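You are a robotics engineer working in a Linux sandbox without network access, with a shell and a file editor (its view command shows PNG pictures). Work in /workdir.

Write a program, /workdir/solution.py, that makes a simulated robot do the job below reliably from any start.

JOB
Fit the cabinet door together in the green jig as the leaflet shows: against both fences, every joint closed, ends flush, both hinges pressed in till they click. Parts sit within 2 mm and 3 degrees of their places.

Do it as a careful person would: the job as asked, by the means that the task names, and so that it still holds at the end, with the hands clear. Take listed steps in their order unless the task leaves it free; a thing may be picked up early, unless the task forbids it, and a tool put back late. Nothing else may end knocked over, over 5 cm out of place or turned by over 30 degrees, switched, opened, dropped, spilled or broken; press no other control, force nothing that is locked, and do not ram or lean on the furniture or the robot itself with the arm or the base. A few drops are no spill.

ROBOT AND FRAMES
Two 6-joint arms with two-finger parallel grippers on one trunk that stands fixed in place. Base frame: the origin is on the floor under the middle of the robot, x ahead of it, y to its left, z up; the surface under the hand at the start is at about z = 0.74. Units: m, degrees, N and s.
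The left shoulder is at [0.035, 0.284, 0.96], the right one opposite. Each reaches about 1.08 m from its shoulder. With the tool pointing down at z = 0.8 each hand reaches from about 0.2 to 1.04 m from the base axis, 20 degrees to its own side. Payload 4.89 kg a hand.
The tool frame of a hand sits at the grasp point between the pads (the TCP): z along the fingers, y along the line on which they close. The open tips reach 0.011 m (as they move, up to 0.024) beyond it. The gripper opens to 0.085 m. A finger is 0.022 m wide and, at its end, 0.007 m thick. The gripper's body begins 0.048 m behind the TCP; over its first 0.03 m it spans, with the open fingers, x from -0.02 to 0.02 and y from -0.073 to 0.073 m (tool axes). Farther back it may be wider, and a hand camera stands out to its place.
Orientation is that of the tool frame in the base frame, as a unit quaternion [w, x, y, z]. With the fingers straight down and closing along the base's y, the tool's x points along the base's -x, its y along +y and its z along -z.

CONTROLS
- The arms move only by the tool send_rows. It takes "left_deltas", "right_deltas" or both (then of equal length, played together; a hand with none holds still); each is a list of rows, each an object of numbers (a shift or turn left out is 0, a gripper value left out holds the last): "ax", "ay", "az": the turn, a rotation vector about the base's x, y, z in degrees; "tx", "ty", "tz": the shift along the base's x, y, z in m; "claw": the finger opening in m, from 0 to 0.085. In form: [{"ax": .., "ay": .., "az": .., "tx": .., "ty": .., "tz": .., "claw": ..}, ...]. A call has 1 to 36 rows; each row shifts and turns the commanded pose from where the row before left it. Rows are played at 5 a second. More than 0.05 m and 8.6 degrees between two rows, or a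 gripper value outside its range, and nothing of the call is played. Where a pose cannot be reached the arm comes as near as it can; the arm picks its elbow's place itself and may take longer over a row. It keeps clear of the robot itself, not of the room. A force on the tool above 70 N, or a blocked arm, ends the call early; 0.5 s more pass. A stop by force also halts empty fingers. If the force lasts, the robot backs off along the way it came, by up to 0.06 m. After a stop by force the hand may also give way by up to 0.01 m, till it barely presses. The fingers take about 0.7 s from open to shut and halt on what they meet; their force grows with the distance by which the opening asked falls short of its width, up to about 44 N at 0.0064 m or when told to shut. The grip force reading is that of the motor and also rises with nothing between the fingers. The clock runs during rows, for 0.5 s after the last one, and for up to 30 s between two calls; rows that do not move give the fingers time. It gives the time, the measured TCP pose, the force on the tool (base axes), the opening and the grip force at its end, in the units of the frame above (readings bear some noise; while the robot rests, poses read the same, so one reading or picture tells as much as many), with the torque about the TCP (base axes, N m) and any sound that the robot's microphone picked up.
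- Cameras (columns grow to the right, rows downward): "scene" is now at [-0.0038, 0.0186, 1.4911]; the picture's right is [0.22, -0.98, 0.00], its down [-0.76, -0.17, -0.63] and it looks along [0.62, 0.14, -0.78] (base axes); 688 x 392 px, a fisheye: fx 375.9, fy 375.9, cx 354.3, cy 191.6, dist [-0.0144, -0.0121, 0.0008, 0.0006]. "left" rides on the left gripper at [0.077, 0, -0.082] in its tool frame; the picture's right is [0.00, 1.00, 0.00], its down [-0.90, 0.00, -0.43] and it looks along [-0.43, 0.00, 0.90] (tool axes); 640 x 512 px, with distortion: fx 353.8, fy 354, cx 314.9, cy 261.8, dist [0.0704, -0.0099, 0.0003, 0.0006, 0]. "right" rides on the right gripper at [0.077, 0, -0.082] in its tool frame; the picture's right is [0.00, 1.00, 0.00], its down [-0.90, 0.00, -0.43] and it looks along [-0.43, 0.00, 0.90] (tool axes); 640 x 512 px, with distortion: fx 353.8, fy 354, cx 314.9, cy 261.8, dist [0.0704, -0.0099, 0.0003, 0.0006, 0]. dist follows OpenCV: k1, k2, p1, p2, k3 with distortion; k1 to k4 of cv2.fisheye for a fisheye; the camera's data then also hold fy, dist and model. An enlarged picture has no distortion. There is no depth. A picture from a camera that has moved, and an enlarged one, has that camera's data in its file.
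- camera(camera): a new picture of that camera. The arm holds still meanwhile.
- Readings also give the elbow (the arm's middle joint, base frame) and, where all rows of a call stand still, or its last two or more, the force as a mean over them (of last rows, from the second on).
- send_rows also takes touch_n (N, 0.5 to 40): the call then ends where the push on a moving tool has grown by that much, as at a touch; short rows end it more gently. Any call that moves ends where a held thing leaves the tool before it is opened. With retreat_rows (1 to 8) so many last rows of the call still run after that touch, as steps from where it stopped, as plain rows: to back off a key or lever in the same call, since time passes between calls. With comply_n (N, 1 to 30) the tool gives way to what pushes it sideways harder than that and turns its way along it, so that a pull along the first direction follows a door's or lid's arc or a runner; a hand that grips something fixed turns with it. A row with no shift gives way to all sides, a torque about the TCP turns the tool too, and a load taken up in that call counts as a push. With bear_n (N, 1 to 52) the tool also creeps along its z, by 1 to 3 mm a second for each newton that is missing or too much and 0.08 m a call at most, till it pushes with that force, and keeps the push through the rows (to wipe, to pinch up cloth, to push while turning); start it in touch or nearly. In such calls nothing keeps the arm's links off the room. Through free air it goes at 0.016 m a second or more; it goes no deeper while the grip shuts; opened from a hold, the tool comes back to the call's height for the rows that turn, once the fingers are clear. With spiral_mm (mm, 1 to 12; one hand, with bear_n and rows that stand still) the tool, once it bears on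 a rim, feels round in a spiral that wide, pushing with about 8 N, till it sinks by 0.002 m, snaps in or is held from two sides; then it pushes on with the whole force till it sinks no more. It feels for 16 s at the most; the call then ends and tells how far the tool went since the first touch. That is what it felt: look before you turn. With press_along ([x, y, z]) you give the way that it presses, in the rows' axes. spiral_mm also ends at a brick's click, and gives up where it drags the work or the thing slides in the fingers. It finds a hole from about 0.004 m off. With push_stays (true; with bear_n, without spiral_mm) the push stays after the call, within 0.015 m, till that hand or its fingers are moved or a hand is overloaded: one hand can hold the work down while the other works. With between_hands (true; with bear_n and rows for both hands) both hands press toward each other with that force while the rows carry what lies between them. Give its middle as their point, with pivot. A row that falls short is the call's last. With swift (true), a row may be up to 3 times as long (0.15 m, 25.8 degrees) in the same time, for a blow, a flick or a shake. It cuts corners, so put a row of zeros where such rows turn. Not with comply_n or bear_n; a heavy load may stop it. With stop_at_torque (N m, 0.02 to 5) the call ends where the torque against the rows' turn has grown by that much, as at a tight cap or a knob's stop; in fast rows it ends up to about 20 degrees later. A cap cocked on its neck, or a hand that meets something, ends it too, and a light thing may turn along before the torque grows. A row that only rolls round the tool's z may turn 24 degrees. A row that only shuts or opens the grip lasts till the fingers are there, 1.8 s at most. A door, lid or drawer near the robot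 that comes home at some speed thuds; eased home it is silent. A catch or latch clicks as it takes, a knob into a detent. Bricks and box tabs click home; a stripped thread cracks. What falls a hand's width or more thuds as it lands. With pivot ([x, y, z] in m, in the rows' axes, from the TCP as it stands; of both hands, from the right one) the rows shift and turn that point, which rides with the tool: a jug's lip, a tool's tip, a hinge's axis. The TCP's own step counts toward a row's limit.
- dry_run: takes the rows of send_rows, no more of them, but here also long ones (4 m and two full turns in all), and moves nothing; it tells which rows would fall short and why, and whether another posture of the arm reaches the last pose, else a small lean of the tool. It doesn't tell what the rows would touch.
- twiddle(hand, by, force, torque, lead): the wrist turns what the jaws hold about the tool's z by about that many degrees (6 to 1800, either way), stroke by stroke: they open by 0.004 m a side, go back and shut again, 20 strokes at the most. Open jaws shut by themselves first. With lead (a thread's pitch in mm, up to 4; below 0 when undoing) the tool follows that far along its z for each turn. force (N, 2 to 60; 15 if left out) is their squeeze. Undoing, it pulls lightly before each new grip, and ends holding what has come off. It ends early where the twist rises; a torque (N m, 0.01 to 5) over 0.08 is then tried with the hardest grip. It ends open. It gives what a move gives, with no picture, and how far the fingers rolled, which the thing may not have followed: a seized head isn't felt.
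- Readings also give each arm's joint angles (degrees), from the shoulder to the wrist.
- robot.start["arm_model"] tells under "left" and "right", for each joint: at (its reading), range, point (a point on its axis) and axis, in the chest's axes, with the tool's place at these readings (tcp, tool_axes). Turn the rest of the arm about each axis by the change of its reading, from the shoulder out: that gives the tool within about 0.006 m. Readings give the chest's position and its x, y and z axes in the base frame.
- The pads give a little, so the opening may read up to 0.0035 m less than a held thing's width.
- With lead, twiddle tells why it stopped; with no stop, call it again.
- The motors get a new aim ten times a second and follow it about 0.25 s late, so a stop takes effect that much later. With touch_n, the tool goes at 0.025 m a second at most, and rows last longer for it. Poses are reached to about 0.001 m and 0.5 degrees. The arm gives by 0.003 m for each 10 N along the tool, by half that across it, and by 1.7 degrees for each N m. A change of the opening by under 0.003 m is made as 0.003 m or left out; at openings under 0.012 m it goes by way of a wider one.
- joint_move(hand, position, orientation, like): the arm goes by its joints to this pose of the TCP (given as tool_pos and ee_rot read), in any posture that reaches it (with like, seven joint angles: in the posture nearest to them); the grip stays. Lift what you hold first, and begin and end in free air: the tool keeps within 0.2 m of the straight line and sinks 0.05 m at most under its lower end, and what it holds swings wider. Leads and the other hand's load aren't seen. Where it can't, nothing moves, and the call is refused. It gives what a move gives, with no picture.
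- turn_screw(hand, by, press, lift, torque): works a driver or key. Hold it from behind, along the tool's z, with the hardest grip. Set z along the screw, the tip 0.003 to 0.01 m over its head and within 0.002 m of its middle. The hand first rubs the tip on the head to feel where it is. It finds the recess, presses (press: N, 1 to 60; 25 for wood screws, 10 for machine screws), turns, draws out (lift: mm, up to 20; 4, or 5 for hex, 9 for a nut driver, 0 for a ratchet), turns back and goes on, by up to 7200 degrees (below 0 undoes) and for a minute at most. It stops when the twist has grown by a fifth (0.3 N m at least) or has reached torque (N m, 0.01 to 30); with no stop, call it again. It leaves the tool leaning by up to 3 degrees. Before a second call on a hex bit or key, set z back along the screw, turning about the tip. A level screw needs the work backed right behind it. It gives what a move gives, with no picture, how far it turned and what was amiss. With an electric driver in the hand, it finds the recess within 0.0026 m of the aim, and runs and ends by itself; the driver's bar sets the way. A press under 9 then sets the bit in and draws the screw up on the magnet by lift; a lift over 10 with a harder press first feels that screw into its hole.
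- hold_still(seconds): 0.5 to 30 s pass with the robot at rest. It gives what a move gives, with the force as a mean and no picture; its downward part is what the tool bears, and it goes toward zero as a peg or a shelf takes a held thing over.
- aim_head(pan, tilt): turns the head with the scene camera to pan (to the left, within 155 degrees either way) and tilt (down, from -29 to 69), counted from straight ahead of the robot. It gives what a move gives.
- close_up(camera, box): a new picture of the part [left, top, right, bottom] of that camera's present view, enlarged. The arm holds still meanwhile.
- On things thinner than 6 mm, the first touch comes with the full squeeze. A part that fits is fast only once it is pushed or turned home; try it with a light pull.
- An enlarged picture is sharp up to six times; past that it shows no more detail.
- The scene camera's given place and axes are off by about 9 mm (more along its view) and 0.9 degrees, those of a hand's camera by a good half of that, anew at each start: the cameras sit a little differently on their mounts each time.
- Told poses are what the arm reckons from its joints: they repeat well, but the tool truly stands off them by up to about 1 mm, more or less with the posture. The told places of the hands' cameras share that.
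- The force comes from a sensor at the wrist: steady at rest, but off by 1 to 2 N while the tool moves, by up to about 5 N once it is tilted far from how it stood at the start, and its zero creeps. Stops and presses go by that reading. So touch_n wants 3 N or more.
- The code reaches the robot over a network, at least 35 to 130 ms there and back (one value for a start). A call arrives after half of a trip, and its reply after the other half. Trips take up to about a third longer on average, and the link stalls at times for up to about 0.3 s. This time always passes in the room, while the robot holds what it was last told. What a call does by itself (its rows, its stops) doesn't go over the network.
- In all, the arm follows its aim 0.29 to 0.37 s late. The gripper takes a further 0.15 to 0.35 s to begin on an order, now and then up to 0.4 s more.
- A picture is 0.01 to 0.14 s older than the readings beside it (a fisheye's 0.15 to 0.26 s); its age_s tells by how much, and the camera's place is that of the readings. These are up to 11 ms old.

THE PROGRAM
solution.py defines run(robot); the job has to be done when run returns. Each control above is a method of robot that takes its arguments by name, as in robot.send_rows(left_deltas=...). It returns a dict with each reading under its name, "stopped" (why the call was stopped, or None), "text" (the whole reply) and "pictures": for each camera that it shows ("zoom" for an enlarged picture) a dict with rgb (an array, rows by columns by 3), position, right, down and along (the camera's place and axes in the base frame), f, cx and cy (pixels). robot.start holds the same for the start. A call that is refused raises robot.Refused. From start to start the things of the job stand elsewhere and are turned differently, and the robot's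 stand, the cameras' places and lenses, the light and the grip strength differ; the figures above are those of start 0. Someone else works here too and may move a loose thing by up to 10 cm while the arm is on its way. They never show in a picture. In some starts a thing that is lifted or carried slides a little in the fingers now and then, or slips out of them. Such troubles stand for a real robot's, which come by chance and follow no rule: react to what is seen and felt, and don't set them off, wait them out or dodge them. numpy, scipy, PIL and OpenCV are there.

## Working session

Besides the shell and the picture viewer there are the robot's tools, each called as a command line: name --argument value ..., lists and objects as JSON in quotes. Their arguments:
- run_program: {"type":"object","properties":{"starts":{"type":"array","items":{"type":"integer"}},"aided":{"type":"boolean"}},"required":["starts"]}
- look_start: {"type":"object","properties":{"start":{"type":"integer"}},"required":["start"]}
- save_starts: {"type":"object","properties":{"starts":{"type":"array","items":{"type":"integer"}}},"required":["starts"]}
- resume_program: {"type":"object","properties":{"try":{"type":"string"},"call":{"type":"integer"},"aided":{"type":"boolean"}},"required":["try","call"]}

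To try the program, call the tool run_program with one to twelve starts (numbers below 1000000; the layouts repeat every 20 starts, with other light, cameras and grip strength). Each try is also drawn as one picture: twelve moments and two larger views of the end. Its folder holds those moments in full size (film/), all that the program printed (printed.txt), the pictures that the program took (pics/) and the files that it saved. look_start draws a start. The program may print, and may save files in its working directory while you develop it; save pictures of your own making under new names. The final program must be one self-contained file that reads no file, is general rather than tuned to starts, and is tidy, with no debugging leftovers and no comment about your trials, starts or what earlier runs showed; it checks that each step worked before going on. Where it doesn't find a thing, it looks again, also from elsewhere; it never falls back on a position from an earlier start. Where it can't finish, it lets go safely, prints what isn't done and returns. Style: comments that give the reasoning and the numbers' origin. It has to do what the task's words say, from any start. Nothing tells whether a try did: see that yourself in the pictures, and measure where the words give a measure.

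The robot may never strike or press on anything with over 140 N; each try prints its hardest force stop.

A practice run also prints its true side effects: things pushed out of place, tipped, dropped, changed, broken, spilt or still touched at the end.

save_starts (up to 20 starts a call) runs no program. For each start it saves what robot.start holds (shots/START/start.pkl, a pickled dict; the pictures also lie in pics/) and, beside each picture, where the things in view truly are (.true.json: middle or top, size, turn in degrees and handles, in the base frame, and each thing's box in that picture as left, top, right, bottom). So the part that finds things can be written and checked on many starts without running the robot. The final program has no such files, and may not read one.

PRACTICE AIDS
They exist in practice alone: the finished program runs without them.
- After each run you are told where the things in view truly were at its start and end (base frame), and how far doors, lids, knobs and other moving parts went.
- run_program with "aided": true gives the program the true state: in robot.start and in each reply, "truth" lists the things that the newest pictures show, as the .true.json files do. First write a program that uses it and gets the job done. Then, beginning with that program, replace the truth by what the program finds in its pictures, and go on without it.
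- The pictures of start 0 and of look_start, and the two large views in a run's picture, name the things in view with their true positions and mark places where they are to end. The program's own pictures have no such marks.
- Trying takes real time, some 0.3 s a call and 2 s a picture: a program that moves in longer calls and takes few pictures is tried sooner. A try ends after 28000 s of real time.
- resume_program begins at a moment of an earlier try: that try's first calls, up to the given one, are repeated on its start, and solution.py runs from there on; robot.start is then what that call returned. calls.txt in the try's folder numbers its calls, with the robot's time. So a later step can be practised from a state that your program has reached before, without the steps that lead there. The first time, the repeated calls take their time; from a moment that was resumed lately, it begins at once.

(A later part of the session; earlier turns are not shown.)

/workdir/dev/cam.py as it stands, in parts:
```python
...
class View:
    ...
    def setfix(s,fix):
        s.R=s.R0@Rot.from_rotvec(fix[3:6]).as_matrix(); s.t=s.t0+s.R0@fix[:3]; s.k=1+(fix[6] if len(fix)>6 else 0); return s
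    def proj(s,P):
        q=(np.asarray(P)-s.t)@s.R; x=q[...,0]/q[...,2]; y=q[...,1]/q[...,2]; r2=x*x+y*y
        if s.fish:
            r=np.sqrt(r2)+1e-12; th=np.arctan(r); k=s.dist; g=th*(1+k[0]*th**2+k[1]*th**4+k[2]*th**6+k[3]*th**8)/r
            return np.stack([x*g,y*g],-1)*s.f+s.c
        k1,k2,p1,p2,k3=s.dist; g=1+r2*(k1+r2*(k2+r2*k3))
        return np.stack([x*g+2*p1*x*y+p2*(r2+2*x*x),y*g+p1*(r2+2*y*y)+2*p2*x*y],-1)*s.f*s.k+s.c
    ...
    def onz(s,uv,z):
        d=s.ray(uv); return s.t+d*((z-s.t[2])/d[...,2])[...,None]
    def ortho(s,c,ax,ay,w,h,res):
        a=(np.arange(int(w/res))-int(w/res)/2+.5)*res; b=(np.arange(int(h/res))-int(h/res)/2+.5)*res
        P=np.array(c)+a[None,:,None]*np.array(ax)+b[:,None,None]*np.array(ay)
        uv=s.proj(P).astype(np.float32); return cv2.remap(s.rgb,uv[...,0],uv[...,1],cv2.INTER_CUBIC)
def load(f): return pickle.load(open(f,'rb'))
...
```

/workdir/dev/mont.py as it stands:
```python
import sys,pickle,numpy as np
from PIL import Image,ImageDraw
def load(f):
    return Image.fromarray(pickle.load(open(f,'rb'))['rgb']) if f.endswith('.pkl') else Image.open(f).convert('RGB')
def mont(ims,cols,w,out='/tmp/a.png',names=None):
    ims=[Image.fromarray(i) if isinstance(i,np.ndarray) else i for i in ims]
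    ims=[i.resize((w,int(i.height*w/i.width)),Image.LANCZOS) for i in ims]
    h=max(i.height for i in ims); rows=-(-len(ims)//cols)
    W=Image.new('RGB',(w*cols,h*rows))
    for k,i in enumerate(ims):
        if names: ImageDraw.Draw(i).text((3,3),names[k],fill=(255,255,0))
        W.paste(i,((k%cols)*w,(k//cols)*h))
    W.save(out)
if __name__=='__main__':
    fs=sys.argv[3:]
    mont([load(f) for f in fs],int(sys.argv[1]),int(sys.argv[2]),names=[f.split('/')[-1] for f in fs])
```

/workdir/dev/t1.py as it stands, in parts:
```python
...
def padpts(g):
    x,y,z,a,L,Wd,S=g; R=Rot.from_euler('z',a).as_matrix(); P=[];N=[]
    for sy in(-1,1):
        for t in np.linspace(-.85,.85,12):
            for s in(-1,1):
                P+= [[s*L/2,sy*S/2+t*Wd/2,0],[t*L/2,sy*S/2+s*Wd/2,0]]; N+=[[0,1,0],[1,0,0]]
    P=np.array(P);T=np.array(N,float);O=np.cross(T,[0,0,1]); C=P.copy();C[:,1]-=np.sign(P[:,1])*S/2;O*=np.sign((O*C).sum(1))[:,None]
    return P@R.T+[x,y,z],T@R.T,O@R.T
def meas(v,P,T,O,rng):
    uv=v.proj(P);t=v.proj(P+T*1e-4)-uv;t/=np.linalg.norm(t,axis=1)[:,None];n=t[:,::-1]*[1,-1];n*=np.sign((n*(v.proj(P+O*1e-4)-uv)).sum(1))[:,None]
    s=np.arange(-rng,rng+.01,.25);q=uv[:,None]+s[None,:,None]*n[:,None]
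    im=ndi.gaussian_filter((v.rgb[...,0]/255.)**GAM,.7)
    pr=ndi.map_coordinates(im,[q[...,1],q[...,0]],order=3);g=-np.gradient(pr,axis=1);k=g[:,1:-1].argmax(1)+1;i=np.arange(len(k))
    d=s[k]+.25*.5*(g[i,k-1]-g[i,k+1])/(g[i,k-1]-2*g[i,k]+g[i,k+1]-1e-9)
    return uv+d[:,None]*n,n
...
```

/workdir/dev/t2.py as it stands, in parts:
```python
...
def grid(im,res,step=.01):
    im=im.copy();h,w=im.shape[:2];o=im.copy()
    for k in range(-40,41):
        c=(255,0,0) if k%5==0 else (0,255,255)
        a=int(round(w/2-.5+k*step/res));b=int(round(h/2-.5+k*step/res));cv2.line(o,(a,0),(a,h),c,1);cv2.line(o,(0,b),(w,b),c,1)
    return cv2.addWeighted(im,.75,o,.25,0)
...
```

View /tmp/a.png

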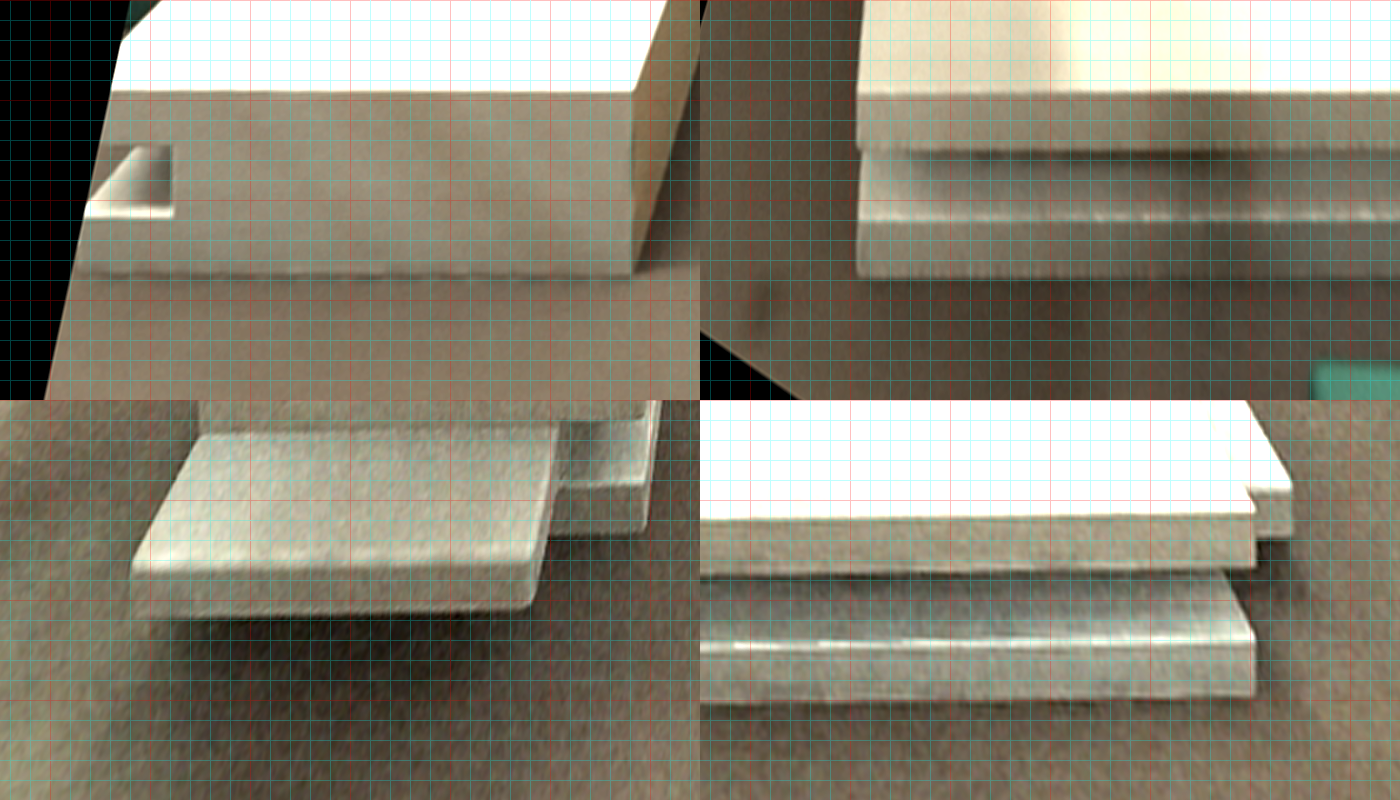

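run_program --starts '[14]' --aided true

```text
start 14: the program ran to its end; ended at 74 s after 61 calls; force stops 0; side effects: none; picture: runs/005_start14/film.png
truly, at the start (base frame, m): bored stile middle [0.696, 0.333, 0.749], turned -8.0 degrees; plain stile middle [0.738, 0.434, 0.749], turned -1.0 degrees; end rail middle [0.622, -0.281, 0.749], turned 76.0 degrees; middle rail middle [0.615, -0.188, 0.749], turned -98.0 degrees; end rail middle [0.767, -0.42, 0.749], turned 44.0 degrees; door panel middle [0.827, -0.24, 0.801], turned 0.0 degrees; door panel middle [0.894, -0.219, 0.801], turned 0.0 degrees; press-in hinge middle [0.69, 0.549, 0.792], turned -17.0 degrees; press-in hinge middle [0.854, 0.553, 0.759], turned -52.0 degrees; hinge holder middle [0.736, 0.534, 0.751], turned -17.0 degrees; panel holder middle [0.86, -0.229, 0.757], turned -72.0 degrees
truly, at the end (base frame, m): bored stile middle [0.696, 0.333, 0.749], turned -8.0 degrees; plain stile middle [0.738, 0.434, 0.749], turned -1.0 degrees; end rail middle [0.622, -0.281, 0.749], turned 76.0 degrees; middle rail middle [0.615, -0.188, 0.749], turned -98.0 degrees; end rail middle [0.767, -0.42, 0.749], turned 44.0 degrees; door panel middle [0.827, -0.24, 0.801], turned 0.0 degrees; door panel middle [0.894, -0.219, 0.801], turned 0.0 degrees; press-in hinge middle [0.69, 0.549, 0.792], turned -17.0 degrees; press-in hinge middle [0.854, 0.553, 0.759], turned -52.0 degrees; hinge holder middle [0.736, 0.534, 0.751], turned -17.0 degrees; panel holder middle [0.86, -0.229, 0.757], turned -72.0 degrees
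STOP stopped in row 7 (left hand): the arm was blocked (forearm on something outside); the commanded pose is now the measured one
STOP stopped in row 7 (left hand): the arm was blocked (forearm on something outside); the commanded pose is now the measured one
[{'name': 'press-in hinge', 'centre': [0.69, 0.549, 0.792], 'size': [0.064, 0.04, 0.083], 'yaw': -17.0, 'tilt': 0, 'foot_top_z': [0.751, 0.834]}, {'name': 'press-in hinge', 'centre': [0.854, 0.553, 0.759], 'size': [0.064, 0.04, 0.083], 'yaw': -52.0, 'tilt': 92, 'foot_top_z': [0.737, 0.78]}, {'name': 'hinge holder', 'centre': [0.736, 0.534, 0.751], 'size': [0.19, 0.052, 0.022], 'yaw': -17.0, 'tilt': 0, 'foot_top_z': [0.74, 0.762]}]
```

```bash
cd /workdir/dev && python3 mont.py 4 380 $(for i in $(seq 0 15); do echo ../runs/005_start14/h$i.pkl; done); python3 - <<'E'
from cam import *
for i in range(16):
    s=load(f'../runs/005_start14/h{i}.pkl')['state'];print(i,s['left_tool_pos'],s['left_joint angles'],s['left_elbow'])
E
```

```text
0 [0.7236, 0.5491, 0.9228] [-19.4, 43.3, 0.0, 59.6, 79.2, 98.4, -17.6] [0.3368, 0.5101, 1.27]
1 [0.5757, 0.5506, 0.8677] [-42.2, 21.4, 0.0, 142.7, 200.6, 61.4, -32.9] [0.1801, 0.519, 1.3561]
2 [0.6513, 0.4435, 0.8662] [0.3, 30.3, 0.0, 114.8, 163.7, 131.6, 63.3] [0.2739, 0.4119, 1.327]
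3 [0.7138, 0.4832, 0.9079] [-10.0, 31.5, 0.0, 86.0, 113.8, 110.0, 100.5] [0.2803, 0.4518, 1.3221]
4 [0.6687, 0.5371, 0.9239] [-23.3, 22.3, 0.0, 96.2, 118.3, 90.2, 6.8] [0.2109, 0.4769, 1.3531]
5 [0.6203, 0.6084, 0.8941] [-44.0, 18.2, 0.0, 114.6, 136.6, 60.2, -83.0] [0.1601, 0.507, 1.364]
6 [0.6619, 0.628, 0.8885] [-41.9, 31.4, 0.0, 89.3, 102.5, 62.2, -124.2] [0.2301, 0.562, 1.323]
7 [0.7032, 0.5334, 0.9259] [-15.3, 31.9, 0.0, 81.0, 104.4, 107.8, -63.8] [0.278, 0.472, 1.321]
8 [0.8501, 0.547, 0.8978] [-15.9, 74.2, 0.0, 3.9, 55.9, 99.5, -23.0] [0.455, 0.5251, 1.0761]
9 [0.8008, 0.5504, 0.8886] [-21.4, 37.0, 0.0, 81.6, 127.9, 86.4, -20.9] [0.301, 0.5069, 1.2989]
10 [0.8238, 0.4781, 0.824] [-2.5, 50.1, 0.0, 84.2, 155.4, 130.9, 59.2] [0.3858, 0.4269, 1.2329]
11 [0.8743, 0.4832, 0.8765] [-8.2, 55.5, 0.0, 47.7, 99.0, 109.5, 102.6] [0.4082, 0.463, 1.2009]
12 [0.8267, 0.5373, 0.8952] [-18.6, 43.9, 0.0, 65.3, 108.9, 90.0, 11.6] [0.341, 0.508, 1.266]
13 [0.8066, 0.5867, 0.841] [-31.6, 41.5, 0.0, 87.5, 139.6, 61.6, -68.9] [0.303, 0.561, 1.2788]
14 [0.839, 0.5985, 0.8379] [-31.8, 52.7, 0.0, 60.9, 102.8, 59.0, -109.2] [0.3508, 0.5919, 1.2169]
15 [0.8641, 0.5342, 0.8957] [-12.4, 57.9, 0.0, 38.9, 87.3, 107.6, -60.8] [0.4131, 0.4898, 1.1862]
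```

View /tmp/a.png

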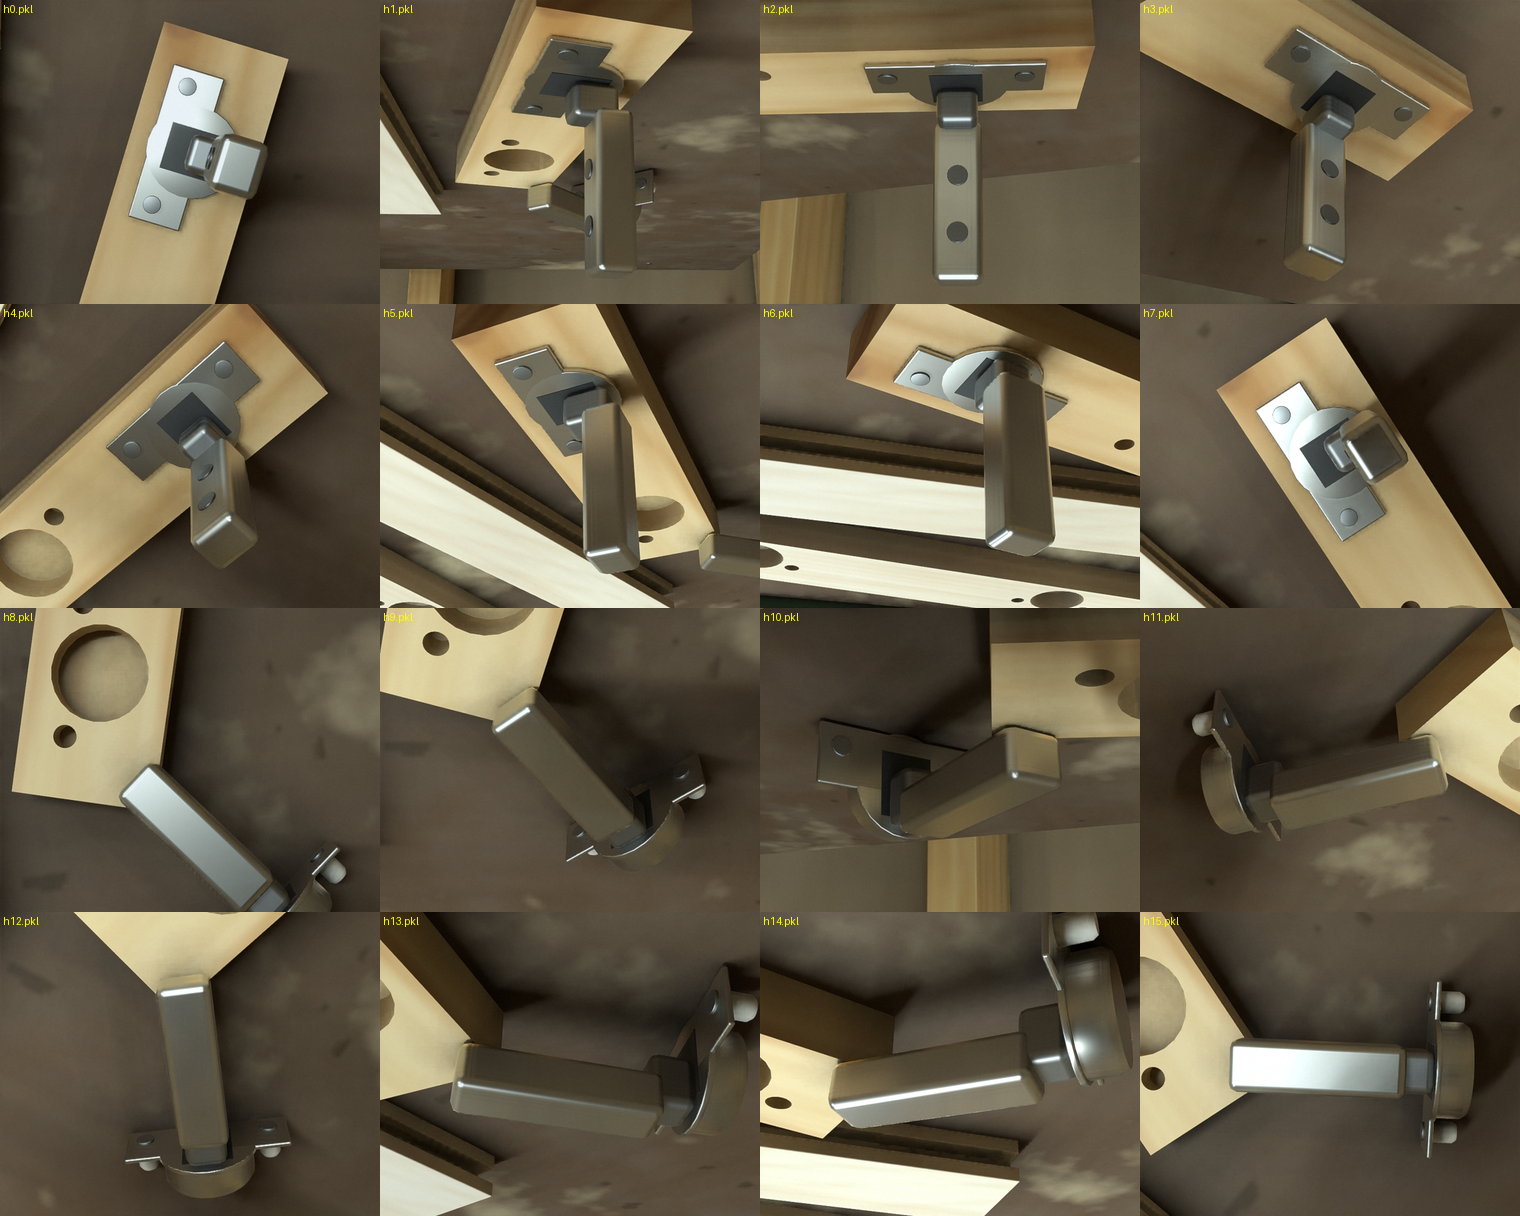

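```bash
cd /workdir/dev
cat > t4.py <<'E'
exec(open('t1.py').read().split('res={}')[0])
from t2 import grid,edges,mont
GAM=1
V=[View(load(f'../runs/005_start14/jl{i}.pkl')) for i in range(4)]
g=np.array([0.72,0.052,0.7584,0,0.084,0.056,0.14]);fix=np.zeros(7)
v=V[0]; m=ndi.gaussian_filter(v.rgb[...,0].astype(float),1)>125; l,n=ndi.label(m); cs=[v.onz(np.array(ndi.center_of_mass(l==i))[::-1],.756) for i in range(1,n+1) if (l==i).sum()>1500]
cs=sorted(cs,key=lambda c:np.linalg.norm(c-g[:3]))[:2]; g[:2]=np.mean(cs,0)[:2]; d=cs[0]-cs[1]; g[3]=np.arctan(-d[0]/d[1])
for rng in (20,12,5,3,3):
    M=[meas(v.setfix(fix),*padpts(g),rng) for v in V]
    def f(x):
        P=padpts(np.r_[x[6:],g[4:]])[0]
        return np.concatenate([((v.setfix(x[:6]).proj(P)-q)*n).sum(1) for v,(q,n) in zip(V,M)])
    r=least_squares(f,np.r_[fix[:6],g[:4]],loss='soft_l1',f_scale=.5,x_scale=1e-3);fix=r.x[:6];g[:4]=r.x[6:]
print(fix,g,np.sqrt(np.mean(r.fun**2))); pickle.dump(fix,open('cal14.pkl','wb'))
H=lambda i:View(load(f'../runs/005_start14/h{i}.pkl'),fix)
R=Rot.from_euler('z',-17,degrees=True).as_matrix();X,Y,Z=R.T;c=np.array([.69,.549,.7925])
o=lambda i,c,a,b,al=1.5:grid(cv2.convertScaleAbs(H(i).ortho(c,a,b,.1,.1,.1/660),alpha=al),.1/660,.002)
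R2=Rot.from_euler('ZX',[-52,92],degrees=True).as_matrix();X2,Y2,Z2=R2.T;c2=np.array([.854,.553,.759])
mont([o(0,c-Z*.029,X,-Y,1),o(2,c+Y*.005,X,-Z),o(15,c2-Y2*.002,X2,-Z2),o(14,c2+X2*.008,Y2,-Z2,2)],2,660)
for i in (0,2,15,14): print(((H(i).t-(c if i<8 else c2))@(R if i<8 else R2)))
E
python3 t4.py
```

```text
[-0.0038  0.0007 -0.0039  0.0042  0.0023 -0.0041] [0.726  0.0494 0.7594 0.0012 0.084  0.056  0.14  ] 0.16449075197609592
[ 0.0008 -0.0045  0.2417]
[-0.0078 -0.2278  0.0801]
[-0.0227  0.2445  0.0004]
[-0.1494  0.1074 -0.0597]
```

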